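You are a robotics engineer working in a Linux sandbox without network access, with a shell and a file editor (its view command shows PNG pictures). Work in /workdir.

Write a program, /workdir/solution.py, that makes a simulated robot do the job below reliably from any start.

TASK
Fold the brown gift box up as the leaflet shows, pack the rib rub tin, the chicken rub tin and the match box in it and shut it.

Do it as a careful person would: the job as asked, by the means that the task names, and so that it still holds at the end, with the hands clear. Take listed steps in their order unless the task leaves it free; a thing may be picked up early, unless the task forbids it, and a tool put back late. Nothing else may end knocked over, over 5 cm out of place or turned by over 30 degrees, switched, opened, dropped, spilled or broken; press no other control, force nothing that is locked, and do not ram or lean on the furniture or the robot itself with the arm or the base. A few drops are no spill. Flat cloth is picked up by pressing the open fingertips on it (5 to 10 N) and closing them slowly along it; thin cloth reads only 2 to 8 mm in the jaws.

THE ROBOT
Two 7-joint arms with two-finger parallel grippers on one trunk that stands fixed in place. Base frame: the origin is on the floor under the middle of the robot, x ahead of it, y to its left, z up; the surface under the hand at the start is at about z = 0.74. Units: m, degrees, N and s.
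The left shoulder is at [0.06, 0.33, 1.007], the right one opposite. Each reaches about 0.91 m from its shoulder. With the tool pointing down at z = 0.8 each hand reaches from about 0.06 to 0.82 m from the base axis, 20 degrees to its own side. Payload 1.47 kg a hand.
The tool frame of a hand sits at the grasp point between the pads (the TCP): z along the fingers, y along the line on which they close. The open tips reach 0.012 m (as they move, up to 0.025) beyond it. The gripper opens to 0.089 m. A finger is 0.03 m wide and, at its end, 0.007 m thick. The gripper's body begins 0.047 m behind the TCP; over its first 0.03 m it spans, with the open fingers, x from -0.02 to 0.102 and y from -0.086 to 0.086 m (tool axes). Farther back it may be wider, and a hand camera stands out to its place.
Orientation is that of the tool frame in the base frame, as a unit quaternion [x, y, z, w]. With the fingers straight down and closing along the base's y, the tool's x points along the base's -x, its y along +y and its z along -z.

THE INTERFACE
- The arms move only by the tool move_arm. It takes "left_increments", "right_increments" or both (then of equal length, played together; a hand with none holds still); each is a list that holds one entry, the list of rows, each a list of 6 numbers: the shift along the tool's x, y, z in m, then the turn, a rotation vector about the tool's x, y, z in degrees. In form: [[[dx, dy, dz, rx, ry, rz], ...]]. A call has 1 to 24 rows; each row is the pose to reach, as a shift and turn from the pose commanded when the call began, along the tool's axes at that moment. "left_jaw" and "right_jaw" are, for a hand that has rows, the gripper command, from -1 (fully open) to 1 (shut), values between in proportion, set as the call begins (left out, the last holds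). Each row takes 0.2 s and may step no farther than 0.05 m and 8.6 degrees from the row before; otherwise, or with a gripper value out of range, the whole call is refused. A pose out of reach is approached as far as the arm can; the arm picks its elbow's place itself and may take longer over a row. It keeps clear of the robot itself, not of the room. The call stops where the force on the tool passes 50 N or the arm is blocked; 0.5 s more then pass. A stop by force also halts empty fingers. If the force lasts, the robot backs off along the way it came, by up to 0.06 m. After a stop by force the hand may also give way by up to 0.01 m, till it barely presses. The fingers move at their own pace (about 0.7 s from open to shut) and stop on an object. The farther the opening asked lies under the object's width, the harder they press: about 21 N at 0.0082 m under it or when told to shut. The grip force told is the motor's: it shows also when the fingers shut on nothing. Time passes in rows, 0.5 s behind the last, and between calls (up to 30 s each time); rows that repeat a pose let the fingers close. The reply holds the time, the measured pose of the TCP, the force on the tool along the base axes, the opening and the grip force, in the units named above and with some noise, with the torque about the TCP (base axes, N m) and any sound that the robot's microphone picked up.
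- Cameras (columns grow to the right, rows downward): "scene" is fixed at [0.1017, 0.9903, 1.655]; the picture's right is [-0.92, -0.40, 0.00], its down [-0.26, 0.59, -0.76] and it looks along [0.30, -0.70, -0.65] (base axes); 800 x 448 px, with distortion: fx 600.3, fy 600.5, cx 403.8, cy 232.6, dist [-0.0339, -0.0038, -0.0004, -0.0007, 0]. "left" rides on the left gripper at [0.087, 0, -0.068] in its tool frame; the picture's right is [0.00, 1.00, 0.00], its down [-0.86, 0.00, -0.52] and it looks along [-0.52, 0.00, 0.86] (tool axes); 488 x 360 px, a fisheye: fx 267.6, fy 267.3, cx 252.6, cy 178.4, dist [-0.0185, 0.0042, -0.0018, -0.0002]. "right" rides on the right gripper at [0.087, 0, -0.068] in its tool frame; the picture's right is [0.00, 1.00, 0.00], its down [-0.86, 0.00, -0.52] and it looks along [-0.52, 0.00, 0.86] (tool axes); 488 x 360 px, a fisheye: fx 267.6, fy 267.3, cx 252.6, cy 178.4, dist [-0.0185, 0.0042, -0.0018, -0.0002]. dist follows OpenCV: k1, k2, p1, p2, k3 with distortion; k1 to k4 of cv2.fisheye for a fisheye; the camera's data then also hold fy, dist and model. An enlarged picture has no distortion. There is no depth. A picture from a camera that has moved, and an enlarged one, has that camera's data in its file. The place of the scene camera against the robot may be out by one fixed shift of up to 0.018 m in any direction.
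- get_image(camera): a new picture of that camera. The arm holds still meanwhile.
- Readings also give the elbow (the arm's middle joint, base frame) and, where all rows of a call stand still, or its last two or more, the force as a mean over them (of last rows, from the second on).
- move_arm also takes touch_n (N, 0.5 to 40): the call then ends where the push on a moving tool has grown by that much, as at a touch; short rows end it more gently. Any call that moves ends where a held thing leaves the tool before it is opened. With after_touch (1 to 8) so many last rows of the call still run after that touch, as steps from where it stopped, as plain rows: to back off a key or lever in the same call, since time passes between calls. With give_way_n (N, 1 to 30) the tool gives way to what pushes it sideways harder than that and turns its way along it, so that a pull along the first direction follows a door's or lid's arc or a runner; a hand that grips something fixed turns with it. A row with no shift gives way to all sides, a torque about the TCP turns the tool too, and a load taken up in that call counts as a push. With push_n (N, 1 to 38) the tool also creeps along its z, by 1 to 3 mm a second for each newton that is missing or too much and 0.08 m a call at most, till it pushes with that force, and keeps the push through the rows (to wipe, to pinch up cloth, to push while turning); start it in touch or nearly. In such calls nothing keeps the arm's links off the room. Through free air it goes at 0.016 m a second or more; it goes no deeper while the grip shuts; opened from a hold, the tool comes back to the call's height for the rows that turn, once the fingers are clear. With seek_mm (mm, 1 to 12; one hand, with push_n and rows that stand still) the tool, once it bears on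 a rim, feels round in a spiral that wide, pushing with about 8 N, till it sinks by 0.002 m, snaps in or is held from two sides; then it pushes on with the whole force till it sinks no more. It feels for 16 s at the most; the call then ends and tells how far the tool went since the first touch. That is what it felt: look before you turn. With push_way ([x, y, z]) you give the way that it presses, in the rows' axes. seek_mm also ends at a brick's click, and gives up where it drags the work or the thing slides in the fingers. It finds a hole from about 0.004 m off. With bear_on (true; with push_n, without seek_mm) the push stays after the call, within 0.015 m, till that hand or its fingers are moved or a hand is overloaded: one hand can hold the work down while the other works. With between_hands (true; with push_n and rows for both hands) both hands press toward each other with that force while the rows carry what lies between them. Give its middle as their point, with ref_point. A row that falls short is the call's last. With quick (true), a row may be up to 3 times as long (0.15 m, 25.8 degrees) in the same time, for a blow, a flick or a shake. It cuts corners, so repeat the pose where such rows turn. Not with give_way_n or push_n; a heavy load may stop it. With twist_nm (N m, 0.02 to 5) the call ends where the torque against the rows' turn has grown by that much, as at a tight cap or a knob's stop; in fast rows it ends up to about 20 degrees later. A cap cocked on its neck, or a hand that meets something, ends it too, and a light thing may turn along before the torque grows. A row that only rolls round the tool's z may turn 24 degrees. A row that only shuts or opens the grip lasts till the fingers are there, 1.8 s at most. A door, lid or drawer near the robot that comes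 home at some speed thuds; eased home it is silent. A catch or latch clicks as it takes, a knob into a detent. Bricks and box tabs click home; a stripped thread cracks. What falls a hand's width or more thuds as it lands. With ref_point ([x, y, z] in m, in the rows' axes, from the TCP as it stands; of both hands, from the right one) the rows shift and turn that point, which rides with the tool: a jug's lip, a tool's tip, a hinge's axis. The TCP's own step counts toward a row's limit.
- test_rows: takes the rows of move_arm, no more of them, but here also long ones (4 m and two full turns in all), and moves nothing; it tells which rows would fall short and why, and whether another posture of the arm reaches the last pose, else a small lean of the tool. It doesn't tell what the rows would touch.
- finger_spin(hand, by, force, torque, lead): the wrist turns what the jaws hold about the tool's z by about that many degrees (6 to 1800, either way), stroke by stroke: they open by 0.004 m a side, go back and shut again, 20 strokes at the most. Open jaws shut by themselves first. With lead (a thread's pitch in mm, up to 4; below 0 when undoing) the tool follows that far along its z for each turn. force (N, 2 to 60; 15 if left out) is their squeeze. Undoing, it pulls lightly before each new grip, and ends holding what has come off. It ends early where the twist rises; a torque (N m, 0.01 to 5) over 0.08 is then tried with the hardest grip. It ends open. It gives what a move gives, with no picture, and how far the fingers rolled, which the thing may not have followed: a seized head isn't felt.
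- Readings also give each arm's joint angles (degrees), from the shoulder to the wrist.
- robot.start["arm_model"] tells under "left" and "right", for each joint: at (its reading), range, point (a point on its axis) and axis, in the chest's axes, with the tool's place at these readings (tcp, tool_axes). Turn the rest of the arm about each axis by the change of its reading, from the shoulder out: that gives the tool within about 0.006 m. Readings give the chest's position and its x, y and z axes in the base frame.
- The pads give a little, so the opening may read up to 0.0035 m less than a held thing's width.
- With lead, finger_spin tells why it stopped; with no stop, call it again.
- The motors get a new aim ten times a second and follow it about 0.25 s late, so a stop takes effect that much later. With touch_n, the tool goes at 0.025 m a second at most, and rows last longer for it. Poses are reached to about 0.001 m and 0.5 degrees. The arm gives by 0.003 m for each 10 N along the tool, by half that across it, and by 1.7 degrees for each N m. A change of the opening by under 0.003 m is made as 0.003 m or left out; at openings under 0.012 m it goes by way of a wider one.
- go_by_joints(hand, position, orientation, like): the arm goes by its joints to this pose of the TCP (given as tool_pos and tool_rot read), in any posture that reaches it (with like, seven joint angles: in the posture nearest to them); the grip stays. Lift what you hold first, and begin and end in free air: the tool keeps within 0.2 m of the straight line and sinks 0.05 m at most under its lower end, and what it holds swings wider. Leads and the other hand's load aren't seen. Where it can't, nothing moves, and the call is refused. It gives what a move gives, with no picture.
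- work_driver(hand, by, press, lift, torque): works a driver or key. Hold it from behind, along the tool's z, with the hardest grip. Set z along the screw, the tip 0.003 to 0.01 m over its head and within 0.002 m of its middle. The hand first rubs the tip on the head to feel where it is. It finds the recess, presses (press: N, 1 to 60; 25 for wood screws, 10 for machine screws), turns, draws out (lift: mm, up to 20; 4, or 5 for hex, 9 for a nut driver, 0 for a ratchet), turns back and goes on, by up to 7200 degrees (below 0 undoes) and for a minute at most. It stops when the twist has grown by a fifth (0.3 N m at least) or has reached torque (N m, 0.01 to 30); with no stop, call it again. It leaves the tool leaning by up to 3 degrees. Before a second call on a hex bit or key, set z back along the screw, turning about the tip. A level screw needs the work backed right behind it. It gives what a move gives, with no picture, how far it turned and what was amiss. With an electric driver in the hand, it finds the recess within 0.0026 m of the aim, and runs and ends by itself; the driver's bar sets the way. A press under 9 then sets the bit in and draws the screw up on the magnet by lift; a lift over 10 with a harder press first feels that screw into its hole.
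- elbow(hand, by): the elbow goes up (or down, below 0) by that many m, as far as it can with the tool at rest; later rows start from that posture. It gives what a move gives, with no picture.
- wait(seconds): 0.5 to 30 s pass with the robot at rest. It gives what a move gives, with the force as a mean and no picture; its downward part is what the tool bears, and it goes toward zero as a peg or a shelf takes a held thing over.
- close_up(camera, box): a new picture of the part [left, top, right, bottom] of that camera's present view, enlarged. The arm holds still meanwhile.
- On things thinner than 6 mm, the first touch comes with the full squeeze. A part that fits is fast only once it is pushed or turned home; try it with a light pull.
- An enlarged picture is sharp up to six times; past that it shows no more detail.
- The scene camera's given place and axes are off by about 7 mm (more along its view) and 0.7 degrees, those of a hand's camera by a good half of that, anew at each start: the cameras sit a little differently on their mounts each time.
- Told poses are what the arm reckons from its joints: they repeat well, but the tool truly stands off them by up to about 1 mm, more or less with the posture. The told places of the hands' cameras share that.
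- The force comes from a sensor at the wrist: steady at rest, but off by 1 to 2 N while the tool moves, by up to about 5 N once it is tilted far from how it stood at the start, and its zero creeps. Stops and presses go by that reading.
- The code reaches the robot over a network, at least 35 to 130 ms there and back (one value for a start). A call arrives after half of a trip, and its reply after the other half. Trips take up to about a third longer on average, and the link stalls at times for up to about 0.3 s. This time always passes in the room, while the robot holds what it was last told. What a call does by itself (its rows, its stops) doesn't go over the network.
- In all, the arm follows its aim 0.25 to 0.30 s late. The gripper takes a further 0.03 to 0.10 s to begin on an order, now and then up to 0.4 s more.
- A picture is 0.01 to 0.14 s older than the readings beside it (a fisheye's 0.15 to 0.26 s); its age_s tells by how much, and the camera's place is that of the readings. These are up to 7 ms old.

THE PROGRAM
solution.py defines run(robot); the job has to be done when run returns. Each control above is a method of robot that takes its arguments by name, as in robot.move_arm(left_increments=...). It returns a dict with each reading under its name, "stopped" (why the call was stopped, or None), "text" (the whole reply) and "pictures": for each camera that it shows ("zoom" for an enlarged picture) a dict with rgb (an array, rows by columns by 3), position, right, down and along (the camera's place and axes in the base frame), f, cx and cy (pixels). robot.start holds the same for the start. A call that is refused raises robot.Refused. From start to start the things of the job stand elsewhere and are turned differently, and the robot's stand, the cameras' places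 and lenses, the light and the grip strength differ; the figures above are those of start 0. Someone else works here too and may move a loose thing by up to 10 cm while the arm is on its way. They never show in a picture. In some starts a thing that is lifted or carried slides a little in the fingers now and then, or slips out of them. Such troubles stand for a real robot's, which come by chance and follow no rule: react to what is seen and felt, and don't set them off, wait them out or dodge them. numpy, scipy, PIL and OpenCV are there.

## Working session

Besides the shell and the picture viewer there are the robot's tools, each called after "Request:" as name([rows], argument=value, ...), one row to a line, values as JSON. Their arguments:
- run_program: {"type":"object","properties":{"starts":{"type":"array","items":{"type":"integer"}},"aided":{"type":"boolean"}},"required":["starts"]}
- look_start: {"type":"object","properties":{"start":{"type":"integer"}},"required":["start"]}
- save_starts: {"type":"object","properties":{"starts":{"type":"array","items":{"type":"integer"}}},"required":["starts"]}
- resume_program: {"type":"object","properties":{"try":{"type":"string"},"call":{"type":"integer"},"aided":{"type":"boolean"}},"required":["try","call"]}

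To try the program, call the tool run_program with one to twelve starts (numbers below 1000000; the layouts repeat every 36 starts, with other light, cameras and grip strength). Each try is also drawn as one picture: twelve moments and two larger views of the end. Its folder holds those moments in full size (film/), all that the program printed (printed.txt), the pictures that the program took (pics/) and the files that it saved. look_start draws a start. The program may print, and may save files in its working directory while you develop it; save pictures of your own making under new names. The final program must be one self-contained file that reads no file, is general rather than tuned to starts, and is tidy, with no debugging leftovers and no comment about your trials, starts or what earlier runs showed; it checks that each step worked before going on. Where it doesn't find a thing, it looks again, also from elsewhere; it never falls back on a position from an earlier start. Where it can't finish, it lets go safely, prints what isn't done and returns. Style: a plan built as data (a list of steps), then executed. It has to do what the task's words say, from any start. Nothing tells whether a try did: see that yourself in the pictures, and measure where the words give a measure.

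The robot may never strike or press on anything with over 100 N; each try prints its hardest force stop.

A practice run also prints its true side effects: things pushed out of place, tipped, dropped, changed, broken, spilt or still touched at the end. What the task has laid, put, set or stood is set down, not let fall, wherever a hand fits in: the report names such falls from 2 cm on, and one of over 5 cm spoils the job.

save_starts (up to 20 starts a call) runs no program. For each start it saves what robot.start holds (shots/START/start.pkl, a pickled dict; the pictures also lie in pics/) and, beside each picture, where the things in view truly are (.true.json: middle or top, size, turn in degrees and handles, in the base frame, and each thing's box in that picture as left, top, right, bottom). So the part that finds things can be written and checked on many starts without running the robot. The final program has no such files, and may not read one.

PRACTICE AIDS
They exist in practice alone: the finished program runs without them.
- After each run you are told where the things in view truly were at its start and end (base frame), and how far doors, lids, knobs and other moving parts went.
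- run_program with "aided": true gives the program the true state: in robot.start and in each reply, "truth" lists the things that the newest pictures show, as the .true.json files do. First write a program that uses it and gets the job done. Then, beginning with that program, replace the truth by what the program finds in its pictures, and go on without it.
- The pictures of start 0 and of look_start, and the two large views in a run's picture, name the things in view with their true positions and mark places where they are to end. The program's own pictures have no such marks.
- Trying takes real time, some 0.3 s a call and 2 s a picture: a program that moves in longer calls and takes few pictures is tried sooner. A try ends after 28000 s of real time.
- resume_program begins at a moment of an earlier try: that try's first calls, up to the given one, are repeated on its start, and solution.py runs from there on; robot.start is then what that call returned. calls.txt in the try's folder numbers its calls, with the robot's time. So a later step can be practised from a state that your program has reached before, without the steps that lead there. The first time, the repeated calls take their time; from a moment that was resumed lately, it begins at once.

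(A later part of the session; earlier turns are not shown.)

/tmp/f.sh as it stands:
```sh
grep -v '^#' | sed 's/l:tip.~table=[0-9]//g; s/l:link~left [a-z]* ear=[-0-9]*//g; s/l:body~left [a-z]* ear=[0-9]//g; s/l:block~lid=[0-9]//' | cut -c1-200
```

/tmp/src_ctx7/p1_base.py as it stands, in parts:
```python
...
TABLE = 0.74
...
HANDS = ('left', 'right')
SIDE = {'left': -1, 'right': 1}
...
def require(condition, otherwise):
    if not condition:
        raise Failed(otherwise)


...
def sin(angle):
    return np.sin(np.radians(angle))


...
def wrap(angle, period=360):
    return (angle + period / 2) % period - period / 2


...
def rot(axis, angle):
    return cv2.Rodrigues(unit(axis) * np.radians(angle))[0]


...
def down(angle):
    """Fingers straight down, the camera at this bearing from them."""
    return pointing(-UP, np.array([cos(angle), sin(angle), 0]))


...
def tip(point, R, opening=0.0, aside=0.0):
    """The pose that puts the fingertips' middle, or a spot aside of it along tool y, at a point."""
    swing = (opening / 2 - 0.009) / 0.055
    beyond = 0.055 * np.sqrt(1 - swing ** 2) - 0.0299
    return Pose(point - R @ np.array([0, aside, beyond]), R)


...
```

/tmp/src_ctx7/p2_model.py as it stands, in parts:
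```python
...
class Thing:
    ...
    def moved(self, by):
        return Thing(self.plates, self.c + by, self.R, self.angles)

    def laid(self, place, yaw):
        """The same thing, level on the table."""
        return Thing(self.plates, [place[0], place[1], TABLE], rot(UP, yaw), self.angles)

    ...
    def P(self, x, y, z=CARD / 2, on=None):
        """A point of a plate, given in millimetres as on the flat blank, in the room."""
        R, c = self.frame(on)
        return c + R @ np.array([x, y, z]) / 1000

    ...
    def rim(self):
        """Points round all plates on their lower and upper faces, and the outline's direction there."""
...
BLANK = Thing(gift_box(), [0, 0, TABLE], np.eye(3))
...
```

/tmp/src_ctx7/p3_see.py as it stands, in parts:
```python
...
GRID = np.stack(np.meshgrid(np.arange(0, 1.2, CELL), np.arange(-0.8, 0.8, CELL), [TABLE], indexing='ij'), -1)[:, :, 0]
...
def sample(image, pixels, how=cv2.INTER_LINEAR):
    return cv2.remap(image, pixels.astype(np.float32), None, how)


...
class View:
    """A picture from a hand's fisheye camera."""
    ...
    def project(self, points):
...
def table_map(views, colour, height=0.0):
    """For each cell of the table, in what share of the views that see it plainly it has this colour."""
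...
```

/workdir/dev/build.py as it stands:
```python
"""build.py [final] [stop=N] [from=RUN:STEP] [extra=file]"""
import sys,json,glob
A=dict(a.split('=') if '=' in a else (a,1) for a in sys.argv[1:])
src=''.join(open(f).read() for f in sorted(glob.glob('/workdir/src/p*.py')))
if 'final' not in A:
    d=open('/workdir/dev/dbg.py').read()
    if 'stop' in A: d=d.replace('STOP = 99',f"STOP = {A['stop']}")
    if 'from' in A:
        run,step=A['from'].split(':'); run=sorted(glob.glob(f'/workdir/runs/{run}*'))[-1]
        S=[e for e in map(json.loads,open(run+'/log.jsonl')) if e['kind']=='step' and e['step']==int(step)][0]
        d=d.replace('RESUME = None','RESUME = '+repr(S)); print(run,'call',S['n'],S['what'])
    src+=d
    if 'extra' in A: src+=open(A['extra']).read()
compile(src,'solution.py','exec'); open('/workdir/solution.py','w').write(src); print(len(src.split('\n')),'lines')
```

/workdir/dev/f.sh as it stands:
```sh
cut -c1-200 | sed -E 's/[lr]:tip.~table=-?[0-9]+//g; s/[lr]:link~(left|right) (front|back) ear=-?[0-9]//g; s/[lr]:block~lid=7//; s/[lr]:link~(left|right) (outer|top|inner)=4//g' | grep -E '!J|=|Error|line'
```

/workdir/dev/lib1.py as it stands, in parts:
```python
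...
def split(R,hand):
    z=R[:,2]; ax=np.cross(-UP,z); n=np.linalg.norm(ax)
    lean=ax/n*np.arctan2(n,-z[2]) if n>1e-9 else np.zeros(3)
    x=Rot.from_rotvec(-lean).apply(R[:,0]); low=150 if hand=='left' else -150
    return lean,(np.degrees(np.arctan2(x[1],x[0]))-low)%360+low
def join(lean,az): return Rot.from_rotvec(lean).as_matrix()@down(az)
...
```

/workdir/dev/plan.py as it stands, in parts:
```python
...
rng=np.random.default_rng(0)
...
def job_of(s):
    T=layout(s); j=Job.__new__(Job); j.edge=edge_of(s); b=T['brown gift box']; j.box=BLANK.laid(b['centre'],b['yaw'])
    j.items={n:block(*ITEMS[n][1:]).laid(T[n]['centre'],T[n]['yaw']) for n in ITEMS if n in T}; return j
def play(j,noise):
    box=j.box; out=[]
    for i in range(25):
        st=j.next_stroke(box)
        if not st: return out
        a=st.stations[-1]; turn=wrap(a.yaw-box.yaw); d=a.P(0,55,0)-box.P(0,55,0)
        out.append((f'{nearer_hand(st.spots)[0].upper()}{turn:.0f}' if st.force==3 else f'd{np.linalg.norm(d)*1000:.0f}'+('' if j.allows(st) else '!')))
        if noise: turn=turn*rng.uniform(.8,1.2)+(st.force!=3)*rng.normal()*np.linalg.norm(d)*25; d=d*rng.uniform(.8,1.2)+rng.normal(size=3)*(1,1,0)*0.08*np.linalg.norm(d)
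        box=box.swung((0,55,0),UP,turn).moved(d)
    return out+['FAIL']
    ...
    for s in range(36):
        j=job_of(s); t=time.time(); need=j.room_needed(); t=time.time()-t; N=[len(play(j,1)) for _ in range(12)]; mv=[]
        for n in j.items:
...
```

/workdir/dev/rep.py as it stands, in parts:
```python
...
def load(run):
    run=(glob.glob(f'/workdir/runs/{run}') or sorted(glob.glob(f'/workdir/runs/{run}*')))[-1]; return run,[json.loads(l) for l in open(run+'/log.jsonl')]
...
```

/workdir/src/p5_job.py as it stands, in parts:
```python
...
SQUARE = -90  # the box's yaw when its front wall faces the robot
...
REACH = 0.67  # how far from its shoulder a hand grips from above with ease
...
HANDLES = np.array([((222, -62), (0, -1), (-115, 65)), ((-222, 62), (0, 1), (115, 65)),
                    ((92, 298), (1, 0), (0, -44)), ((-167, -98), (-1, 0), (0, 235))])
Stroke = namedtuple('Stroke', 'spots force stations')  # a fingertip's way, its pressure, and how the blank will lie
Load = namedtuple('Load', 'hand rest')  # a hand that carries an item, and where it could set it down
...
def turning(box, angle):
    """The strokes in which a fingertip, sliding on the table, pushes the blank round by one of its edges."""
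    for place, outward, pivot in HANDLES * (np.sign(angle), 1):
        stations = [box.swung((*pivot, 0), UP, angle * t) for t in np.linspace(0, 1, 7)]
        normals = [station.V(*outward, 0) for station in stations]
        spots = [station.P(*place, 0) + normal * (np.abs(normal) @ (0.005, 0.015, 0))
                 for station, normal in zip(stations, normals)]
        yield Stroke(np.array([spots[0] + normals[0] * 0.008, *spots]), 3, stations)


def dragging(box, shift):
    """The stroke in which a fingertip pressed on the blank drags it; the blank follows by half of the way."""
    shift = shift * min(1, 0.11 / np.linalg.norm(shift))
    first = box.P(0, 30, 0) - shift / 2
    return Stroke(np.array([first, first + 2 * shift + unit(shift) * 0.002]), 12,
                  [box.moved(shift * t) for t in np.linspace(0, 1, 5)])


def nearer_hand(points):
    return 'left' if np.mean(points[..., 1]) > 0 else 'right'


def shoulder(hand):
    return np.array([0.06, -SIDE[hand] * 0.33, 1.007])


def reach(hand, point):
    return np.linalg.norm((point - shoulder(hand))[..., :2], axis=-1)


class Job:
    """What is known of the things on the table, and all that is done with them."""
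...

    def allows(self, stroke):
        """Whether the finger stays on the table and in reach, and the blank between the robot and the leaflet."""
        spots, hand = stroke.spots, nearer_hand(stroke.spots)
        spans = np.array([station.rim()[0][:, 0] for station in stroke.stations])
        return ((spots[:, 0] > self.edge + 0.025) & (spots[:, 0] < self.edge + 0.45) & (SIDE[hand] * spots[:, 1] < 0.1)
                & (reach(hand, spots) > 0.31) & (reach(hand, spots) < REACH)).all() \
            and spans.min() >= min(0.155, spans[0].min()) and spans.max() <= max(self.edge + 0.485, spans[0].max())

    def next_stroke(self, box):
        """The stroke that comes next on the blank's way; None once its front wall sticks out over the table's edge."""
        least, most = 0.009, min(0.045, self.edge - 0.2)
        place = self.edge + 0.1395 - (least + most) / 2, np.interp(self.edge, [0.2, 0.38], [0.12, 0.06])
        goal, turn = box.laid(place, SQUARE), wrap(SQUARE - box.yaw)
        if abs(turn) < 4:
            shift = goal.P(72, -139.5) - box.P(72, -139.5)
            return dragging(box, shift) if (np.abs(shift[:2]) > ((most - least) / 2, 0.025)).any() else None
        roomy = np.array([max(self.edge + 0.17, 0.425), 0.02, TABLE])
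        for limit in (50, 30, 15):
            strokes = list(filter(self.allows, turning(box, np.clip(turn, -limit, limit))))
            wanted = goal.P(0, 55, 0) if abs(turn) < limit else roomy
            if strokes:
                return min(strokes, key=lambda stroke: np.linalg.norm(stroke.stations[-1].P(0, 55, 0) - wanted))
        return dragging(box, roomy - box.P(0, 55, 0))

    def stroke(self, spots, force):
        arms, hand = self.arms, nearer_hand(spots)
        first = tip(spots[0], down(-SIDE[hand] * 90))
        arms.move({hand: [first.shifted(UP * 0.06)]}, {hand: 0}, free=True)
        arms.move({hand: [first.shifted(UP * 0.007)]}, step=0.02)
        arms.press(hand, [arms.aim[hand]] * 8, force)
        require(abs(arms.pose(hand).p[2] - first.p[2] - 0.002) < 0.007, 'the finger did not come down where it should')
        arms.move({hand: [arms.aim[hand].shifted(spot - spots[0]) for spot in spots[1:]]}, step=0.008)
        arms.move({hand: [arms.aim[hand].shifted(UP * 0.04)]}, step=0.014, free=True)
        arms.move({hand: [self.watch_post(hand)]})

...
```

```bash
cd /workdir && python3 - <<'E'
s=open('src/p5_job.py').read()
a=s.index('    def allows(self, stroke):'); b=s.index('    def next_stroke(self, box):')
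s=s[:a]+'''    def leeway(self, spots, span):
        """By how much a finger stays on the table and in reach, and the blank between the robot and the leaflet."""
        hand, x = nearer_hand(spots), spots[:, 0] - self.edge
        return min(x.min() - 0.025, 0.45 - x.max(), 0.1 - (SIDE[hand] * spots[:, 1]).max(),
                   reach(hand, spots).min() - 0.31, REACH - reach(hand, spots).max(),
                   span[0] - 0.15, self.edge + 0.49 - span[1])

    def best_turn(self, box, goal):
        """The stroke that turns the blank on best, or the drag that has to come before it."""
        turn, options = wrap(goal.yaw - box.yaw), []
        for angle in {np.clip(turn, -limit, limit) for limit in (15, 30, 50)}:
            wanted = goal.P(0, 55) if angle == turn else np.array([max(self.edge + 0.16, 0.425), 0.02, TABLE])
            for stroke, (x, y) in product(turning(box, angle), product(np.linspace(-0.15, 0.15, 13).round(3), repeat=2)):
                shift = np.array([x, y, 0])
                if self.leeway(stroke.spots + shift, stroke.span + x) > 0.008 * shift.any():
                    astray = np.linalg.norm(stroke.stations[-1].P(0, 55) + shift - wanted) + np.hypot(x, y)
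                    options.append((abs(angle) / 30 - 0.6 * shift.any() - astray / 0.15, shift, stroke))
        require(options, 'there is no room to turn the blank')
        _, shift, stroke = max(options, key=lambda option: option[0])
        return dragging(box, shift) if shift.any() else stroke

'''+s[b:]
a=s.index("        goal, turn = box.laid(place, SQUARE)"); b=s.index('    def stroke(self, spots, force):')
s=s[:a]+'''        goal = box.laid(place, SQUARE)
        if abs(wrap(SQUARE - box.yaw)) > 4.5:
            return self.best_turn(box, goal)
        shift = goal.P(72, -139.5) - box.P(72, -139.5)
        return dragging(box, shift) if (np.abs(shift[:2]) > ((most - least) / 2, 0.025)).any() else None

'''+s[b:]
s=s.replace('''        yield Stroke(np.array([spots[0] + normals[0] * 0.008, *spots]), 3, stations)''','''        span = np.percentile([station.rim()[0][:, 0] for station in stations], (0, 100))
        yield Stroke(np.array([spots[0] + normals[0] * 0.008, *spots]), 3, stations, span)''')
s=s.replace("""Stroke = namedtuple('Stroke', 'spots force stations')  # a fingertip's way, its pressure, and how the blank will lie""","""# A fingertip's way and pressure, how the blank will lie meanwhile, and the least and the greatest x that it covers.
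Stroke = namedtuple('Stroke', 'spots force stations span', defaults=[None])""")
open('src/p5_job.py','w').write(s)
s=open('dev/plan.py').read()
s=s.replace("+('' if j.allows(st) else '!')","+('' if j.leeway(st.spots,(0.3,0.3))>0 else f'!{j.leeway(st.spots,(0.3,0.3))*1000:.0f}')").replace("        st=j.next_stroke(box)\n","        try: st=j.next_stroke(box)\n        except Failed: return out+['NOROOM']*30\n").replace("range(12)","range(5)")
open('dev/plan.py','w').write(s)
E
time python3 dev/plan.py | cut -c1-200
```

```text
0 0.28 [ 0.52 -0.04] -140 d56 L50 d71 | 3.2 4 | r63 m54 0.17s
1 0.28 [0.49 0.01] -80 d79 R-10 | 2.2 3 | r109 m53 0.07s
2 0.31 [ 0.56 -0.05] -152 L50 R12 d110 d110 | 4.2 5 | r91 c30 m154 0.13s
3 0.35 [ 0.48 -0.06] -87 d110!-4 d31 | 2.2 3 | m139 0.01s
4 0.27 [0.56 0.08] -55 d103 R-35 d45 | 3.2 4 | r154 c54 0.17s
5 0.38 [0.58 0.04] -82 R-8 d24 | 1.6 2 | r34 0.04s
6 0.27 [ 0.58 -0.03] -157 d90 L50 R15 d110!-1 d47 | 5.0 6 | r28 c22 0.23s
7 0.35 [0.44 0.02] -85 L-5 d95 | 2.2 3 | r112 m35 0.04s
8 0.28 [ 0.52 -0.09] -65 d90 R-15 R-10 d65 | 3.8 5 | m67 0.15s
9 0.27 [ 0.43 -0.02] -84 R-6 d110 | 2.0 2 | m125 0.04s
10 0.38 [ 0.61 -0.11] -21 R-50 R-15 d103 | 4.0 5 | c111 m231 0.15s
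11 0.27 [0.47 0.13] -92 d53 | 1.0 1 | r84 c192 0.01s
12 0.32 [ 0.54 -0.05] -94 d110 | 1.6 2 | c29 0.01s
13 0.27 [0.51 0.06] -120 d56 L30 d32 | 2.4 3 | r110 c71 0.12s
14 0.28 [0.52 0.1 ] -99 d50 L9 | 2.0 2 | c222 0.06s
15 0.37 [0.55 0.07] -58 R-15 R-17 d65 | 3.6 5 | r119 c199 m76 0.14s
16 0.38 [0.59 0.12] -140 L30 L20 d53 | 3.8 5 | r121 c255 0.15s
17 0.27 [0.48 0.1 ] -98 d25 L8 | 2.0 2 | r143 c104 0.07s
18 0.38 [ 0.61 -0.05] 56 R-30 d110!-15 d35 L-15 d110 d50 L-50 L-30 L-15 R-6 d86!-11 | 10.6 13 | m239 0.75s
19 0.42 [0.63 0.01] 51 R-15 d110!-29 d25 L-15 d50!-24 L-15 d110!-54 d50 L-30 d56!-19 R-30 R-36 d110!-61 d22 | 15.0 16 | r85 m87 0.97s
20 0.32 [ 0.58 -0.07] -69 d79 R-15 R-6 d76 | 3.8 4 | m126 0.15s
21 0.26 [ 0.47 -0.04] -71 d56 R-15 d108 | 3.4 4 | c112 m175 0.12s
22 0.23 [ 0.47 -0.05] -104 d71 R14 d83 | 3.4 4 | c154 0.07sTraceback (most recent call last):
  File "/workdir/dev/plan.py", line 34, in <module>
    j=job_of(s); t=time.time(); need=j.room_needed(); t=time.time()-t; N=[len(play(j,1)) for _ in range(5)]; mv=[]
                                     ~~~~~~~~~~~~~^^
  File "<string>", line 549, in room_needed
  File "<string>", line 299, in next_stroke
  File "<string>", line 289, in best_turn
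  File "<string>", line 27, in require
Failed: there is no room to turn the blank

real	0m25.392s
user	0m25.435s
sys	0m0.128s
```

```bash
cd /workdir && cat > /tmp/leaf.py <<'E'
exec(open('/workdir/dev/plan.py').read().split("if __name__")[0])
from PIL import Image
ims=[]
for s in range(36):
    P=pickle.load(open(f'/workdir/shots/{s}/start.pkl','rb'))['pictures']; V=[View(h,P[h],np.zeros(6)) for h in HANDS]; j=job_of(s)
    free=table_map(V,'table')+table_map(V,'card'); g=np.max([sample(v.masks['grey'],v.project(GRID),cv2.INTER_NEAREST) for v in V],axis=0)
    g=cv2.morphologyEx(((g>0)&(free<0.5)&(GRID[...,0]>j.edge+0.3)&(np.abs(GRID[...,1])<0.45)).astype(np.uint8),cv2.MORPH_OPEN,np.ones((9,9)))
    X=GRID[g>0]; 
    if len(X): n=X[X[:,0]<X[:,0].min()+0.03]; print(s,j.edge,'leaf %.2f'%(X[:,0].min()-j.edge),'y %.2f %.2f'%(n[:,1].min(),n[:,1].max()),'blank far %.2f'%(j.box.rim()[0][:,0].max()-j.edge))
E
python3 /tmp/leaf.py
```

```text
0 0.28 leaf 0.40 y 0.40 0.44 blank far 0.48
1 0.28 leaf 0.42 y 0.34 0.39 blank far 0.50
2 0.31 leaf 0.55 y -0.14 0.28 blank far 0.48
3 0.35 leaf 0.46 y -0.36 -0.30 blank far 0.41
4 0.27 leaf 0.57 y -0.06 0.37 blank far 0.57
5 0.38 leaf 0.54 y -0.10 0.14 blank far 0.49
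6 0.27 leaf 0.55 y -0.26 0.15 blank far 0.55
7 0.35 leaf 0.49 y -0.30 0.12 blank far 0.38
8 0.28 leaf 0.52 y -0.02 0.25 blank far 0.53
9 0.27 leaf 0.54 y -0.27 0.14 blank far 0.45
10 0.38 leaf 0.52 y -0.30 0.12 blank far 0.47
11 0.27 leaf 0.57 y 0.03 0.45 blank far 0.49
12 0.32 leaf 0.54 y 0.00 0.27 blank far 0.51
13 0.27 leaf 0.47 y 0.06 0.11 blank far 0.53
14 0.28 leaf 0.53 y -0.07 0.36 blank far 0.53
15 0.37 leaf 0.33 y -0.03 0.45 blank far 0.46
16 0.38 leaf 0.52 y -0.08 0.17 blank far 0.45
17 0.27 leaf 0.53 y -0.09 0.33 blank far 0.50
18 0.38 leaf 0.52 y 0.02 0.28 blank far 0.47
19 0.42 leaf 0.52 y -0.20 -0.16 blank far 0.46
20 0.32 leaf 0.50 y -0.28 -0.22 blank far 0.54
21 0.26 leaf 0.44 y 0.34 0.40 blank far 0.49
22 0.23 leaf 0.50 y 0.17 0.39 blank far 0.53
23 0.22 leaf 0.49 y -0.15 0.38 blank far 0.56
24 0.27 leaf 0.57 y -0.22 0.03 blank far 0.50
25 0.32 leaf 0.53 y -0.20 0.21 blank far 0.51
26 0.23 leaf 0.54 y -0.32 0.10 blank far 0.53
27 0.22 leaf 0.52 y -0.14 0.15 blank far 0.49
28 0.22 leaf 0.54 y 0.00 0.24 blank far 0.54
29 0.22 leaf 0.54 y -0.15 0.26 blank far 0.45
30 0.22 leaf 0.55 y -0.22 0.20 blank far 0.51
31 0.32 leaf 0.39 y 0.35 0.40 blank far 0.53
32 0.26 leaf 0.41 y 0.33 0.38 blank far 0.55
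33 0.38 leaf 0.49 y 0.22 0.40 blank far 0.44
34 0.22 leaf 0.55 y -0.10 0.14 blank far 0.48
35 0.32 leaf 0.52 y -0.26 0.01 blank far 0.46
```

```bash
cd /workdir && python3 - <<'E'
s=open('src/p5_job.py').read()
s=s.replace('''                    ((92, 298), (1, 0), (0, -44)), ((-167, -98), (-1, 0), (0, 235))])''','''                    ((92, 298), (1, 0), (0, -44)), ((-167, -98), (-1, 0), (0, 235)),
                    ((160, 218), (1, 0), (-35, -64)), ((120, -136), (0, -1), (-145, 104))])''')
s=s.replace('''        hand, x = nearer_hand(spots), spots[:, 0] - self.edge
        return min(x.min() - 0.025, 0.45 - x.max(), 0.1 - (SIDE[hand] * spots[:, 1]).max(),
                   reach(hand, spots).min() - 0.31, REACH - reach(hand, spots).max(),
                   span[0] - 0.15, self.edge + 0.49 - span[1])
''','''        hand, x = nearer_hand(spots), spots[:, 0] - self.edge
        wrist = reach(hand, spots - (0.24 * sin(outward_lean(spots)), 0, 0))
        return min(x.min() - 0.025, 0.45 - x.max(), 0.1 - (SIDE[hand] * spots[:, 1]).max(),
                   wrist.min() - 0.31, REACH - wrist.max(), span[0] - 0.145, self.edge + 0.51 - span[1])
''')
s=s.replace('''def shoulder(hand):''','''def outward_lean(spots):
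    return np.interp(spots[:, 0].max(), [0.58, 0.72], [0, 22])


def shoulder(hand):''')
s=s.replace("first = tip(spots[0], down(-SIDE[hand] * 90))","first = tip(spots[0], rot((0, -1, 0), outward_lean(spots)) @ down(-SIDE[hand] * 90))")
s=s.replace("np.linspace(-0.15, 0.15, 13).round(3)","np.linspace(-0.12, 0.12, 9).round(3)")
s=s.replace("abs(angle) / 30 - 0.6 * shift.any()","abs(angle) / 25 - 0.6 * shift.any()")
open('src/p5_job.py','w').write(s)
E
time python3 dev/plan.py | cut -c1-200
```

```text
0 0.28 [ 0.52 -0.04] -140 L50 d106 | 2.4 3 | r63 m54 0.10s
1 0.28 [0.49 0.01] -80 R-10 d64 | 2.2 3 | r109 m61 0.05s
2 0.31 [ 0.56 -0.05] -152 d42 L50 R12 d33 | 3.8 5 | m170 0.22s
3 0.35 [ 0.48 -0.06] -87 d110!-4 d31 | 1.2 2 | m139 0.01s
4 0.27 [0.56 0.08] -55 d95 R-35 d34 | 3.2 4 | r154 c54 0.19s
5 0.38 [0.58 0.04] -82 R-8 d24 | 1.2 2 | r34 0.04s
6 0.27 [ 0.58 -0.03] -157 d90 L50 R17 d32 | 4.6 7 | c22 0.25s
7 0.35 [0.44 0.02] -85 L-5 d94 | 2.0 2 | r112 m35 0.04s
8 0.28 [ 0.52 -0.09] -65 d67 R-25 d56 | 3.0 3 | m67 0.13s
9 0.27 [ 0.43 -0.02] -84 R-6 d110 | 2.4 4 | m125 0.04s
10 0.38 [ 0.61 -0.11] -21 d42 R-50 L-15 d68 | 4.4 5 | m231 0.25s
11 0.27 [0.47 0.13] -92 d53 | 1.0 1 | r84 c192 0.01s
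12 0.32 [ 0.54 -0.05] -94 d110 | 1.8 2 | c29 0.01s
13 0.27 [0.51 0.06] -120 d42 L30 | 2.6 3 | r110 c71 0.12s
14 0.28 [0.52 0.1 ] -99 d30 L9 d22 | 2.6 3 | c222 0.07s
15 0.37 [0.55 0.07] -58 R-32 d48 | 2.4 3 | r119 c199 0.10s
16 0.38 [0.59 0.12] -140 L50 d109 | 3.2 4 | r121 c255 m237 0.09s
17 0.27 [0.48 0.1 ] -98 L8 d31 | 2.0 2 | r143 c104 0.04s
18 0.38 [ 0.61 -0.05] 56 d30 R-50 L-30 R-30 L-36 d37 | 6.2 8 | m130 0.44s
19 0.42 [0.63 0.01] 51 R-30 d108 L-50 L-50 R-11 d110 | 6.8 8 | r85 m126 0.38s
20 0.32 [ 0.58 -0.07] -69 d67 R-21 d54 | 3.0 3 | m126 0.13s
21 0.26 [ 0.47 -0.04] -71 R-15 d110!-0 d47 | 3.6 4 | c112 m175 0.07s
22 0.23 [ 0.47 -0.05] -104 d110 R14 d38 | 3.2 4 | c154 0.08s
23 0.22 [ 0.51 -0.04] 137 d85 L15 R30 d30 R30 L30 L28 d86 | 8.4 10 | c114 m105 0.58s
24 0.27 [ 0.5  -0.01] 39 R-30 L-30 L-30 R-30 R-9 d110!-3 d50 | 7.4 9 | c67 m27 0.39s
25 0.32 [0.56 0.07] -128 d30 L38 d27 | 3.4 4 | r129 0.18s
26 0.23 [ 0.48 -0.09] -95 d110 R5 d95 | 3.2 4 | c42 m136 0.08s
27 0.22 [ 0.42 -0.  ] -99 R9 d101 | 2.6 3 | c162 m96 0.04s
28 0.22 [0.47 0.11] -76 d60 R-14 d17 | 3.0 3 | r89 c131 0.08s
29 0.22 [0.39 0.  ] -90 d110 | 1.6 2 | c139 m40 0.01s
30 0.22 [0.46 0.02] -128 d30 L38 d83 | 4.2 5 | c38 m108 0.17s
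31 0.32 [0.57 0.03] -61 d67 R-29 d44 | 3.4 4 | r158 c35 m102 0.12s
32 0.26 [0.56 0.03] -16 d90 R-50 R-15 R-9 d110 d53 | 5.4 6 | c65 m69 0.27s
33 0.38 [0.53 0.09] -100 L10 d49 | 2.0 2 | r55 c178 0.04s
34 0.22 [ 0.42 -0.03] 159 R30 R30 L30 R21 d25 | 6.0 8 | m195 0.32s
35 0.32 [ 0.5  -0.01] -65 R-15 R-10 d49 | 3.2 4 | c126 m85 0.10s
real	0m35.184s
user	0m35.232s
sys	0m0.160s
```

```bash
cd /workdir && sed -i 's/span\[0\] - 0.145, self.edge + 0.51 - span\[1\])/span[0] - max(0.145, self.edge - 0.13),\n                   self.edge + 0.51 - span[1])/' src/p5_job.py && cat > /tmp/rnd.py <<'E'
exec(open('/workdir/dev/plan.py').read().split("if __name__")[0])
N=[]
for i in range(150):
    j=Job.__new__(Job); j.edge=rng.choice([0.22,0.22,0.26,0.32,0.38,0.42]); b=BLANK.laid((0,0),rng.uniform(-180,180)); b=b.moved(np.array([j.edge+rng.uniform(0.13,0.3),rng.uniform(-.15,.15),0])-b.P(0,55,0)*(1,1,0)); j.box=b
    o=play(j,1); N.append(len(o))
    if len(o)>10: print(j.edge,round(b.yaw),b.P(0,55)[:2].round(2),' '.join(o[:18]))
print(np.bincount(N))
E
python3 /tmp/rnd.py; for e in 0.22 0.42; do python3 dev/dry2.py $e 1 4 -q | sh dev/f.sh; done
```

```text
0.22 78 [ 0.46 -0.02] R-30 d67 R-30 L-15 d67 L-15 d60 L-30 R-15 R-30 R-8 d110!-7 d69
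0.22 89 [ 0.43 -0.04] L-30 R-30 L-15 d90 L-30 L-15 R-30 R-15 R-8 d110 R5 d85 d25
0.22 121 [ 0.47 -0.13] L30 R30 d42 L15 R15 L50 R8 d110!-16 R-6 d110 d76
0.42 84 [0.71 0.09] d95 d42!-8 R-50 L-15 R-15 d67 R-15 L-30 L-30 d42 R-36 R5
0.22 88 [ 0.51 -0.14] R-30 R-30 d110 L-30 L-15 d60 L-30 R-30 d67 L-15 R-6 d104 d26
[ 0  2 15 22 13 24 23 25  8  9  4  1  1  3]
   14 take:529     l[7, -10, -22, 161, -14, 28, -103] !J4:9 
   14 take:530     l[8, -4, -23, 161, -11, 21, -105] !J4:9 
   15 take:531     l[8, -4, -23, 161, -11, 21, -105] !J4:9  
   16 set_aside:579 l[5, -6, -28, 160, -13, 25, -112] !J4:10 
   18 set_down:539 l[6, -1, -28, 160, -9, 20, -114] !J4:10  
   19 set_down:542 l[6, -1, -28, 160, -9, 20, -114] !J4:10  
   19 set_down:543 l[5, -8, -28, 159, -14, 27, -111] !J4:11 
   21 set_aside:582 l[4, -29, -23, 150, -16, 56, -109] !J4:12 
   45 stroke:312   r[13, -17, 29, 159, 14, 37, 120] !J4:11 
   46 stroke:313   r[9, -5, 32, 161, 6, 23, 126] !J4:9  
   48 stroke:314   r[9, -5, 32, 161, 6, 23, 126] !J4:9  
   51 stroke:316   r[14, -1, 39, 157, 1, 24, 142] !J4:10  
   53 stroke:317   r[17, -11, 38, 156, 12, 33, 134] !J4:13 
   55 stroke:318   r[4, -12, -2, 108, 15, 84, 90] !J4:15 
  105 raise_back:403 l[-33, 37, 22, 129, 72, 82, -21] r[34, 4, 7, 148, -87, 21, 32] l:cam~table=6
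   86 raise_back:403 l[-33, 40, 24, 124, 72, 81, -18] r[22, 7, 16, 145, -88, 21, 30] l:cam~table=6
```

```bash
cd /workdir && python3 dev/build.py stop=4
```

```text
1503 lines
```

Request:
run_program(starts=[23,19,30,34,18], aided=true)

```text
start 23: the program ran to its end; ended at 224 s after 158 calls; force stops 0; side effects: rb matches is still touched; picture: runs/043_start23/film.png
truly, at the start (base frame, m): brown gift box middle [0.551, 0.004, 0.741], turned 137.0 degrees; rib rub tin middle [0.335, -0.396, 0.748], turned 179.0 degrees; brown gift box inside top [0.548, 0.001, 0.743], turned 137.0 degrees; chicken rub tin middle [0.619, -0.294, 0.748], turned -10.0 degrees; match box middle [0.414, 0.338, 0.748], turned -72.0 degrees; brown gift box left lid wing middle [0.501, -0.231, 0.741], turned to 0.0 degrees (shut 90.0, open 0.0); brown gift box right outer wall middle [0.445, 0.103, 0.741], turned to 0.0 degrees (shut 90.0, open 0.0); brown gift box right wall top middle [0.416, 0.131, 0.741], turned to 0.0 degrees (shut 90.0, open 0.0); brown gift box tuck flap middle [0.344, -0.216, 0.741], turned to -0.0 degrees (shut 90.0, open 0.0); brown gift box right inner wall middle [0.388, 0.157, 0.741], turned to 0.0 degrees (shut 90.0, open 0.0); brown gift box right front ear middle [0.522, 0.171, 0.741], turned to -0.0 degrees (shut 90.0, open 0.0); brown gift box left back ear middle [0.58, -0.163, 0.741], turned to 0.0 degrees (shut 90.0, open 0.0); brown gift box lid middle [0.411, -0.145, 0.741], turned to 0.0 degrees (shut 90.0, open 0.0); brown gift box right back ear middle [0.383, 0.022, 0.741], turned to 0.0 degrees (shut 90.0, open 0.0); brown gift box front wall middle [0.621, 0.079, 0.741], turned to 0.0 degrees (shut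 90.0, open 0.0); brown gift box back wall middle [0.48, -0.071, 0.741], turned to -0.0 degrees (shut 90.0, open 0.0)
truly, at the end (base frame, m): brown gift box middle [0.46, 0.11, 0.742], turned 170.0 degrees; rib rub tin middle [0.335, -0.396, 0.748], turned 179.0 degrees; chicken rub tin middle [0.578, -0.4, 0.748], turned -10.0 degrees; match box middle [0.463, -0.239, 0.786], turned -70.0 degrees; brown gift box tuck flap middle [0.409, -0.188, 0.742], turned to 0.0 degrees (shut 90.0, open 0.0); brown gift box left lid wing middle [0.548, -0.113, 0.742], turned to 0.2 degrees (shut 90.0, open 0.0); brown gift box lid middle [0.425, -0.091, 0.742], turned to 0.0 degrees (shut 90.0, open 0.0); brown gift box right lid wing middle [0.302, -0.071, 0.742], turned to 0.1 degrees (shut 90.0, open 0.0); brown gift box left inner wall middle [0.68, 0.072, 0.742], turned to 0.1 degrees (shut 90.0, open 0.0); brown gift box right outer wall middle [0.317, 0.135, 0.741], turned to -0.0 degrees (shut 90.0, open 0.0); brown gift box right wall top middle [0.277, 0.141, 0.741], turned to 0.0 degrees (shut 90.0, open 0.0)
truly, parts that move: brown gift box left lid wing turns from 90 (shut) to 0 (open) degrees: 0 at the start, 0 to 0.2 on the way, 0.2 at the end; brown gift box right outer wall turns from 90 (shut) to 0 (open) degrees: 0 at the start, 0 to 0 on the way, -0 at the end; brown gift box right wall top turns from 90 (shut) to 0 (open) degrees: 0 at the start, 0 to 0 on the way, 0 at the end; brown gift box tuck flap turns from 90 (shut) to 0 (open) degrees: -0 at the start, -0 to -0 on the way, 0 at the end; brown gift box right inner wall turns from 90 (shut) to 0 (open) degrees: 0 at the start, 0 to 0 on the way, -0 at the end; brown gift box right front ear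 turns from 90 (shut) to 0 (open) degrees: -0 at the start, -0 to -0 on the way, 0 at the end; brown gift box left back ear turns from 90 (shut) to 0 (open) degrees: 0 at the start, 0 to 0.2 on the way, 0.2 at the end; brown gift box lid turns from 90 (shut) to 0 (open) degrees: 0 at the start, 0 to 0 on the way, 0 at the end
Could not bring the blank to the table's edge: the arm was at the end of its reach.
Could not draw the hands back: the arm was at the end of its reach.
Could not bring the blank to the table's edge: the arm was at the end of its reach.
Could not draw the hands back: the arm was at the end of its reach.
Could not bring the blank to the table's edge: the arm was at the end of its reach.
Could not draw the hands back: the arm was at the end of its reach.
GAVE UP at 1

start 19: the program ran to its end; ended at 295 s after 173 calls; force stops 0; side effects: rub box front is still touched; picture: runs/043_start19/film.png
truly, at the start (base frame, m): brown gift box middle [0.669, -0.027, 0.741], turned 51.0 degrees; rib rub tin middle [0.474, -0.326, 0.748], turned 133.0 degrees; brown gift box inside top [0.666, -0.025, 0.743], turned 51.0 degrees; chicken rub tin middle [0.701, -0.397, 0.748], turned 96.0 degrees; match box middle [0.729, 0.322, 0.748], turned -70.0 degrees; brown gift box lid middle [0.51, 0.101, 0.741], turned to -0.0 degrees (shut 90.0, open 0.0); brown gift box tuck flap middle [0.434, 0.162, 0.741], turned to -0.0 degrees (shut 90.0, open 0.0); brown gift box left lid wing middle [0.431, 0.004, 0.741], turned to 0.0 degrees (shut 90.0, open 0.0); brown gift box back wall middle [0.589, 0.037, 0.741], turned to -0.0 degrees (shut 90.0, open 0.0); brown gift box right lid wing middle [0.587, 0.198, 0.741], turned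 to 0.0 degrees (shut 90.0, open 0.0); brown gift box left back ear middle [0.505, -0.069, 0.741], turned to 0.0 degrees (shut 90.0, open 0.0); brown gift box left inner wall middle [0.529, -0.202, 0.741], turned to 0.0 degrees (shut 90.0, open 0.0); brown gift box right back ear middle [0.675, 0.142, 0.741], turned to 0.0 degrees (shut 90.0, open 0.0); brown gift box left wall top middle [0.553, -0.171, 0.741], turned to 0.0 degrees (shut 90.0, open 0.0); brown gift box left outer wall middle [0.578, -0.14, 0.741], turned to 0.0 degrees (shut 90.0, open 0.0); brown gift box right outer wall middle [0.76, 0.085, 0.741], turned to 0.0 degrees (shut 90.0, open 0.0)
truly, at the end (base frame, m): brown gift box middle [0.525, 0.0, 0.742], turned -90.0 degrees; rib rub tin middle [0.509, -0.406, 0.748], turned 133.0 degrees; brown gift box inside top [0.529, 0.0, 0.743], turned -90.0 degrees; chicken rub tin middle [0.701, -0.397, 0.748], turned 96.0 degrees; match box middle [0.628, 0.496, 0.748], turned -71.0 degrees; brown gift box right front ear middle [0.446, -0.135, 0.775], turned to -0.4 degrees (shut 90.0, open 0.0); brown gift box front wall middle [0.446, 0.0, 0.776], turned to 70.2 degrees (shut 90.0, open 0.0); brown gift box right outer wall middle [0.525, -0.145, 0.742], turned to 0.3 degrees (shut 90.0, open 0.0); brown gift box right wall top middle [0.525, -0.185, 0.742], turned to 1.1 degrees (shut 90.0, open 0.0); brown gift box right back ear middle [0.599, -0.135, 0.776], turned to -0.9 degrees (shut 90.0, open 0.0); brown gift box back wall middle [0.599, 0.0, 0.777], turned to 77.7 degrees (shut 90.0, open 0.0); brown gift box right inner wall middle [0.525, -0.224, 0.744], turned to 1.1 degrees (shut 90.0, open 0.0); brown gift box right lid wing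 middle [0.621, -0.125, 0.877], turned to 1.3 degrees (shut 90.0, open 0.0); brown gift box left front ear middle [0.445, 0.135, 0.775], turned to -1.0 degrees (shut 90.0, open 0.0); brown gift box lid middle [0.621, 0.0, 0.876], turned to -0.6 degrees (shut 90.0, open 0.0); brown gift box left outer wall middle [0.524, 0.145, 0.742], turned to 0.0 degrees (shut 90.0, open 0.0)
truly, parts that move: brown gift box lid turns from 90 (shut) to 0 (open) degrees: -0 at the start, -6.4 to 3.9 on the way, -0.6 at the end; brown gift box tuck flap turns from 90 (shut) to 0 (open) degrees: -0 at the start, -0 to -0 on the way, 0 at the end; brown gift box left lid wing turns from 90 (shut) to 0 (open) degrees: 0 at the start, -0.2 to 1.2 on the way, 1.2 at the end; brown gift box back wall turns from 90 (shut) to 0 (open) degrees: -0 at the start, -0 to 77.9 on the way, 77.7 at the end; brown gift box right lid wing turns from 90 (shut) to 0 (open) degrees: 0 at the start, 0 to 1.3 on the way, 1.3 at the end; brown gift box left back ear turns from 90 (shut) to 0 (open) degrees: 0 at the start, -5.5 to 0.1 on the way, -0.9 at the end; brown gift box left inner wall turns from 90 (shut) to 0 (open) degrees: 0 at the start, 0 to 0 on the way, 0 at the end; brown gift box right back ear turns from 90 (shut) to 0 (open) degrees: 0 at the start, -0.9 to 1.3 on the way, -0.9 at the end
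end 295.1

start 30: the program ran to its end; ended at 178 s after 110 calls; force stops 0; side effects: rub box front is still touched; picture: runs/043_start30/film.png
truly, at the start (base frame, m): brown gift box middle [0.421, 0.055, 0.741], turned -128.0 degrees; rib rub tin middle [0.488, -0.408, 0.748], turned 164.0 degrees; brown gift box inside top [0.424, 0.053, 0.743], turned -128.0 degrees; chicken rub tin middle [0.314, -0.27, 0.748], turned 10.0 degrees; match box middle [0.361, 0.353, 0.748], turned -9.0 degrees; brown gift box right back ear middle [0.418, -0.114, 0.741], turned to 0.0 degrees (shut 90.0, open 0.0); brown gift box right lid wing middle [0.507, -0.169, 0.741], turned to 0.0 degrees (shut 90.0, open 0.0); brown gift box left outer wall middle [0.509, 0.17, 0.741], turned to 0.0 degrees (shut 90.0, open 0.0); brown gift box left front ear middle [0.423, 0.224, 0.741], turned to -0.0 degrees (shut 90.0, open 0.0); brown gift box front wall middle [0.339, 0.118, 0.741], turned to 0.0 degrees (shut 90.0, open 0.0); brown gift box left wall top middle [0.534, 0.201, 0.741], turned to 0.0 degrees (shut 90.0, open 0.0); brown gift box right inner wall middle [0.284, -0.122, 0.741], turned to 0.0 degrees (shut 90.0, open 0.0); brown gift box right wall top middle [0.308, -0.091, 0.741], turned to 0.0 degrees (shut 90.0, open 0.0); brown gift box left back ear middle [0.584, 0.1, 0.741], turned to 0.0 degrees (shut 90.0, open 0.0); brown gift box back wall middle [0.502, -0.008, 0.741], turned to -0.0 degrees (shut 90.0, open 0.0); brown gift box left inner wall middle [0.558, 0.232, 0.741], turned to 0.0 degrees (shut 90.0, open 0.0)
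truly, at the end (base frame, m): brown gift box middle [0.497, -0.001, 0.742], turned -90.0 degrees; rib rub tin middle [0.488, -0.408, 0.748], turned 164.0 degrees; brown gift box inside top [0.501, -0.001, 0.743], turned -90.0 degrees; chicken rub tin middle [0.312, -0.308, 0.748], turned 10.0 degrees; match box middle [0.35, 0.46, 0.748], turned -9.0 degrees; brown gift box right front ear middle [0.418, -0.136, 0.775], turned to -0.6 degrees (shut 90.0, open 0.0); brown gift box front wall middle [0.418, 0.0, 0.776], turned to 70.5 degrees (shut 90.0, open 0.0); brown gift box right outer wall middle [0.497, -0.146, 0.742], turned to 0.2 degrees (shut 90.0, open 0.0); brown gift box right wall top middle [0.496, -0.186, 0.742], turned to 1.1 degrees (shut 90.0, open 0.0); brown gift box right back ear middle [0.571, -0.136, 0.776], turned to -1.0 degrees (shut 90.0, open 0.0); brown gift box back wall middle [0.572, -0.001, 0.777], turned to 77.4 degrees (shut 90.0, open 0.0); brown gift box right inner wall middle [0.496, -0.225, 0.743], turned to 1.2 degrees (shut 90.0, open 0.0); brown gift box right lid wing middle [0.593, -0.126, 0.877], turned to 1.3 degrees (shut 90.0, open 0.0); brown gift box left front ear middle [0.419, 0.135, 0.775], turned to -0.9 degrees (shut 90.0, open 0.0); brown gift box lid middle [0.594, -0.001, 0.876], turned to -0.6 degrees (shut 90.0, open 0.0); brown gift box left outer wall middle [0.498, 0.144, 0.742], turned to 0.0 degrees (shut 90.0, open 0.0)
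truly, parts that move: brown gift box right back ear turns from 90 (shut) to 0 (open) degrees: 0 at the start, -1 to 1.1 on the way, -1 at the end; brown gift box right lid wing turns from 90 (shut) to 0 (open) degrees: 0 at the start, 0 to 1.3 on the way, 1.3 at the end; brown gift box left outer wall turns from 90 (shut) to 0 (open) degrees: 0 at the start, 0 to 0.6 on the way, 0 at the end; brown gift box left front ear turns from 90 (shut) to 0 (open) degrees: -0 at the start, -1 to 0.1 on the way, -0.9 at the end; brown gift box front wall turns from 90 (shut) to 0 (open) degrees: 0 at the start, 0 to 72.8 on the way, 70.5 at the end; brown gift box left wall top turns from 90 (shut) to 0 (open) degrees: 0 at the start, 0 to 0 on the way, 0 at the end; brown gift box right inner wall turns from 90 (shut) to 0 (open) degrees: 0 at the start, 0 to 3.1 on the way, 1.2 at the end; brown gift box right wall top turns from 90 (shut) to 0 (open) degrees: 0 at the start, 0 to 3.5 on the way, 1.1 at the end
end 178.0

start 34: the program ran to its end; ended at 225 s after 129 calls; force stops 0; side effects: rub box front is still touched; picture: runs/043_start34/film.png
truly, at the start (base frame, m): brown gift box middle [0.441, 0.02, 0.741], turned 159.0 degrees; rib rub tin middle [0.298, -0.416, 0.748], turned -151.0 degrees; brown gift box inside top [0.439, 0.016, 0.743], turned 159.0 degrees; chicken rub tin middle [0.54, -0.464, 0.748], turned -118.0 degrees; match box middle [0.401, 0.269, 0.748], turned 171.0 degrees; brown gift box front wall middle [0.477, 0.116, 0.741], turned to 0.0 degrees (shut 90.0, open 0.0); brown gift box right front ear middle [0.35, 0.162, 0.741], turned to -0.0 degrees (shut 90.0, open 0.0); brown gift box right outer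 wall middle [0.305, 0.071, 0.741], turned to -0.0 degrees (shut 90.0, open 0.0); brown gift box left front ear middle [0.603, 0.068, 0.741], turned to -0.0 degrees (shut 90.0, open 0.0); brown gift box right wall top middle [0.268, 0.085, 0.741], turned to 0.0 degrees (shut 90.0, open 0.0); brown gift box left outer wall middle [0.576, -0.031, 0.741], turned to 0.0 degrees (shut 90.0, open 0.0); brown gift box back wall middle [0.404, -0.077, 0.741], turned to -0.0 degrees (shut 90.0, open 0.0); brown gift box tuck flap middle [0.335, -0.263, 0.741], turned to -0.0 degrees (shut 90.0, open 0.0); brown gift box right inner wall middle [0.231, 0.098, 0.741], turned to 0.0 degrees (shut 90.0, open 0.0); brown gift box right back ear middle [0.278, -0.028, 0.741], turned to 0.0 degrees (shut 90.0, open 0.0); brown gift box lid middle [0.369, -0.172, 0.741], turned to 0.0 degrees (shut 90.0, open 0.0)
truly, at the end (base frame, m): brown gift box middle [0.498, -0.001, 0.742], turned -90.0 degrees; rib rub tin middle [0.298, -0.416, 0.748], turned -151.0 degrees; brown gift box inside top [0.502, -0.001, 0.743], turned -90.0 degrees; chicken rub tin middle [0.54, -0.464, 0.748], turned -118.0 degrees; match box middle [0.44, 0.46, 0.748], turned 171.0 degrees; brown gift box right front ear middle [0.42, -0.136, 0.775], turned to -0.6 degrees (shut 90.0, open 0.0); brown gift box front wall middle [0.419, -0.001, 0.776], turned to 70.2 degrees (shut 90.0, open 0.0); brown gift box right outer wall middle [0.498, -0.146, 0.742], turned to 0.1 degrees (shut 90.0, open 0.0); brown gift box right wall top middle [0.498, -0.186, 0.742], turned to 1.1 degrees (shut 90.0, open 0.0); brown gift box right back ear middle [0.573, -0.136, 0.776], turned to -1.0 degrees (shut 90.0,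 open 0.0); brown gift box back wall middle [0.572, -0.001, 0.777], turned to 77.6 degrees (shut 90.0, open 0.0); brown gift box right inner wall middle [0.498, -0.225, 0.743], turned to 1.2 degrees (shut 90.0, open 0.0); brown gift box right lid wing middle [0.595, -0.126, 0.877], turned to 1.3 degrees (shut 90.0, open 0.0); brown gift box left front ear middle [0.419, 0.134, 0.774], turned to -1.0 degrees (shut 90.0, open 0.0); brown gift box lid middle [0.595, -0.001, 0.876], turned to -0.5 degrees (shut 90.0, open 0.0); brown gift box left outer wall middle [0.498, 0.144, 0.742], turned to 0.0 degrees (shut 90.0, open 0.0)
truly, parts that move: brown gift box front wall turns from 90 (shut) to 0 (open) degrees: 0 at the start, 0 to 72.5 on the way, 70.2 at the end; brown gift box right front ear turns from 90 (shut) to 0 (open) degrees: -0 at the start, -1 to -0 on the way, -0.6 at the end; brown gift box right outer wall turns from 90 (shut) to 0 (open) degrees: -0 at the start, -0.1 to 1.8 on the way, 0.1 at the end; brown gift box left front ear turns from 90 (shut) to 0 (open) degrees: -0 at the start, -1 to 0.2 on the way, -1 at the end; brown gift box right wall top turns from 90 (shut) to 0 (open) degrees: 0 at the start, 0 to 3.3 on the way, 1.1 at the end; brown gift box left outer wall turns from 90 (shut) to 0 (open) degrees: 0 at the start, 0 to 0.6 on the way, 0 at the end; brown gift box back wall turns from 90 (shut) to 0 (open) degrees: -0 at the start, -0 to 77.7 on the way, 77.6 at the end; brown gift box tuck flap turns from 90 (shut) to 0 (open) degrees: -0 at the start, -0 to -0 on the way, 0 at the end
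end 225.3

start 18: the program ran to its end; ended at 286 s after 177 calls; force stops 2, the hardest at 50 N; side effects: rub box front is still touched; picture: runs/043_start18/film.png
truly, at the start (base frame, m): brown gift box middle [0.654, -0.082, 0.741], turned 56.0 degrees; rib rub tin middle [0.54, -0.448, 0.748], turned -176.0 degrees; brown gift box inside top [0.65, -0.079, 0.743], turned 56.0 degrees; chicken rub tin middle [0.798, -0.337, 0.748], turned -154.0 degrees; match box middle [0.562, 0.278, 0.748], turned 104.0 degrees; brown gift box tuck flap middle [0.402, 0.086, 0.741], turned to -0.0 degrees (shut 90.0, open 0.0); brown gift box right lid wing middle [0.552, 0.136, 0.741], turned to 0.0 degrees (shut 90.0, open 0.0); brown gift box lid middle [0.484, 0.032, 0.741], turned to 0.0 degrees (shut 90.0, open 0.0); brown gift box left back ear middle [0.494, -0.138, 0.741], turned to 0.0 degrees (shut 90.0, open 0.0); brown gift box left inner wall middle [0.53, -0.268, 0.741], turned to 0.0 degrees (shut 90.0, open 0.0); brown gift box left wall top middle [0.551, -0.236, 0.741], turned to 0.0 degrees (shut 90.0, open 0.0); brown gift box back wall middle [0.568, -0.025, 0.741], turned to -0.0 degrees (shut 90.0, open 0.0); brown gift box left lid wing middle [0.414, -0.072, 0.741], turned to 0.0 degrees (shut 90.0, open 0.0); brown gift box right back ear middle [0.644, 0.087, 0.741], turned to 0.0 degrees (shut 90.0, open 0.0); brown gift box left outer wall middle [0.573, -0.202, 0.741], turned to 0.0 degrees (shut 90.0, open 0.0); brown gift box left front ear middle [0.664, -0.25, 0.741], turned to -0.0 degrees (shut 90.0, open 0.0)
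truly, at the end (base frame, m): brown gift box middle [0.497, -0.001, 0.742], turned -90.0 degrees; rib rub tin middle [0.54, -0.448, 0.748], turned -176.0 degrees; brown gift box inside top [0.501, -0.001, 0.743], turned -90.0 degrees; chicken rub tin middle [0.798, -0.337, 0.748], turned -154.0 degrees; match box middle [0.544, 0.495, 0.748], turned 103.0 degrees; brown gift box right front ear middle [0.419, -0.136, 0.775], turned to -0.6 degrees (shut 90.0, open 0.0); brown gift box front wall middle [0.419, -0.001, 0.776], turned to 70.6 degrees (shut 90.0, open 0.0); brown gift box right outer wall middle [0.498, -0.146, 0.742], turned to 0.3 degrees (shut 90.0, open 0.0); brown gift box right wall top middle [0.498, -0.186, 0.742], turned to 1.1 degrees (shut 90.0, open 0.0); brown gift box right back ear middle [0.572, -0.136, 0.776], turned to -0.9 degrees (shut 90.0, open 0.0); brown gift box back wall middle [0.572, -0.001, 0.777], turned to 77.6 degrees (shut 90.0, open 0.0); brown gift box right inner wall middle [0.498, -0.225, 0.744], turned to 1.2 degrees (shut 90.0, open 0.0); brown gift box right lid wing middle [0.594, -0.125, 0.877], turned to 1.3 degrees (shut 90.0, open 0.0); brown gift box left front ear middle [0.418, 0.134, 0.775], turned to -1.0 degrees (shut 90.0, open 0.0); brown gift box lid middle [0.594, -0.001, 0.876], turned to -0.8 degrees (shut 90.0, open 0.0); brown gift box left outer wall middle [0.497, 0.144, 0.742], turned to 0.0 degrees (shut 90.0, open 0.0)
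truly, parts that move: brown gift box tuck flap turns from 90 (shut) to 0 (open) degrees: -0 at the start, -0 to -0 on the way, 0 at the end; brown gift box right lid wing turns from 90 (shut) to 0 (open) degrees: 0 at the start, 0 to 1.3 on the way, 1.3 at the end; brown gift box lid turns from 90 (shut) to 0 (open) degrees: 0 at the start, -6.4 to 6.1 on the way, -0.8 at the end; brown gift box left back ear turns from 90 (shut) to 0 (open) degrees: 0 at the start, -5.4 to 0.3 on the way, -0.9 at the end; brown gift box left inner wall turns from 90 (shut) to 0 (open) degrees: 0 at the start, 0 to 0.1 on the way, 0.1 at the end; brown gift box left wall top turns from 90 (shut) to 0 (open) degrees: 0 at the start, 0 to 0.2 on the way, 0.2 at the end; brown gift box back wall turns from 90 (shut) to 0 (open) degrees: -0 at the start, -0 to 77.8 on the way, 77.6 at the end; brown gift box left lid wing turns from 90 (shut) to 0 (open) degrees: 0 at the start, -0.2 to 1.2 on the way, 0.5 at the end
Could not bring the blank to the table's edge: the arm was stopped in row 3 (left hand): the force on the tool passed its limit at 50 N (the readings are from after the stop); the commanded pose is now the measured one.
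Could not bring the blank to the table's edge: the arm was stopped in row 11 (left hand): the force on the tool passed its limit at 50 N (the readings are from after the stop); the commanded pose is now the measured one.
end 286.1
```

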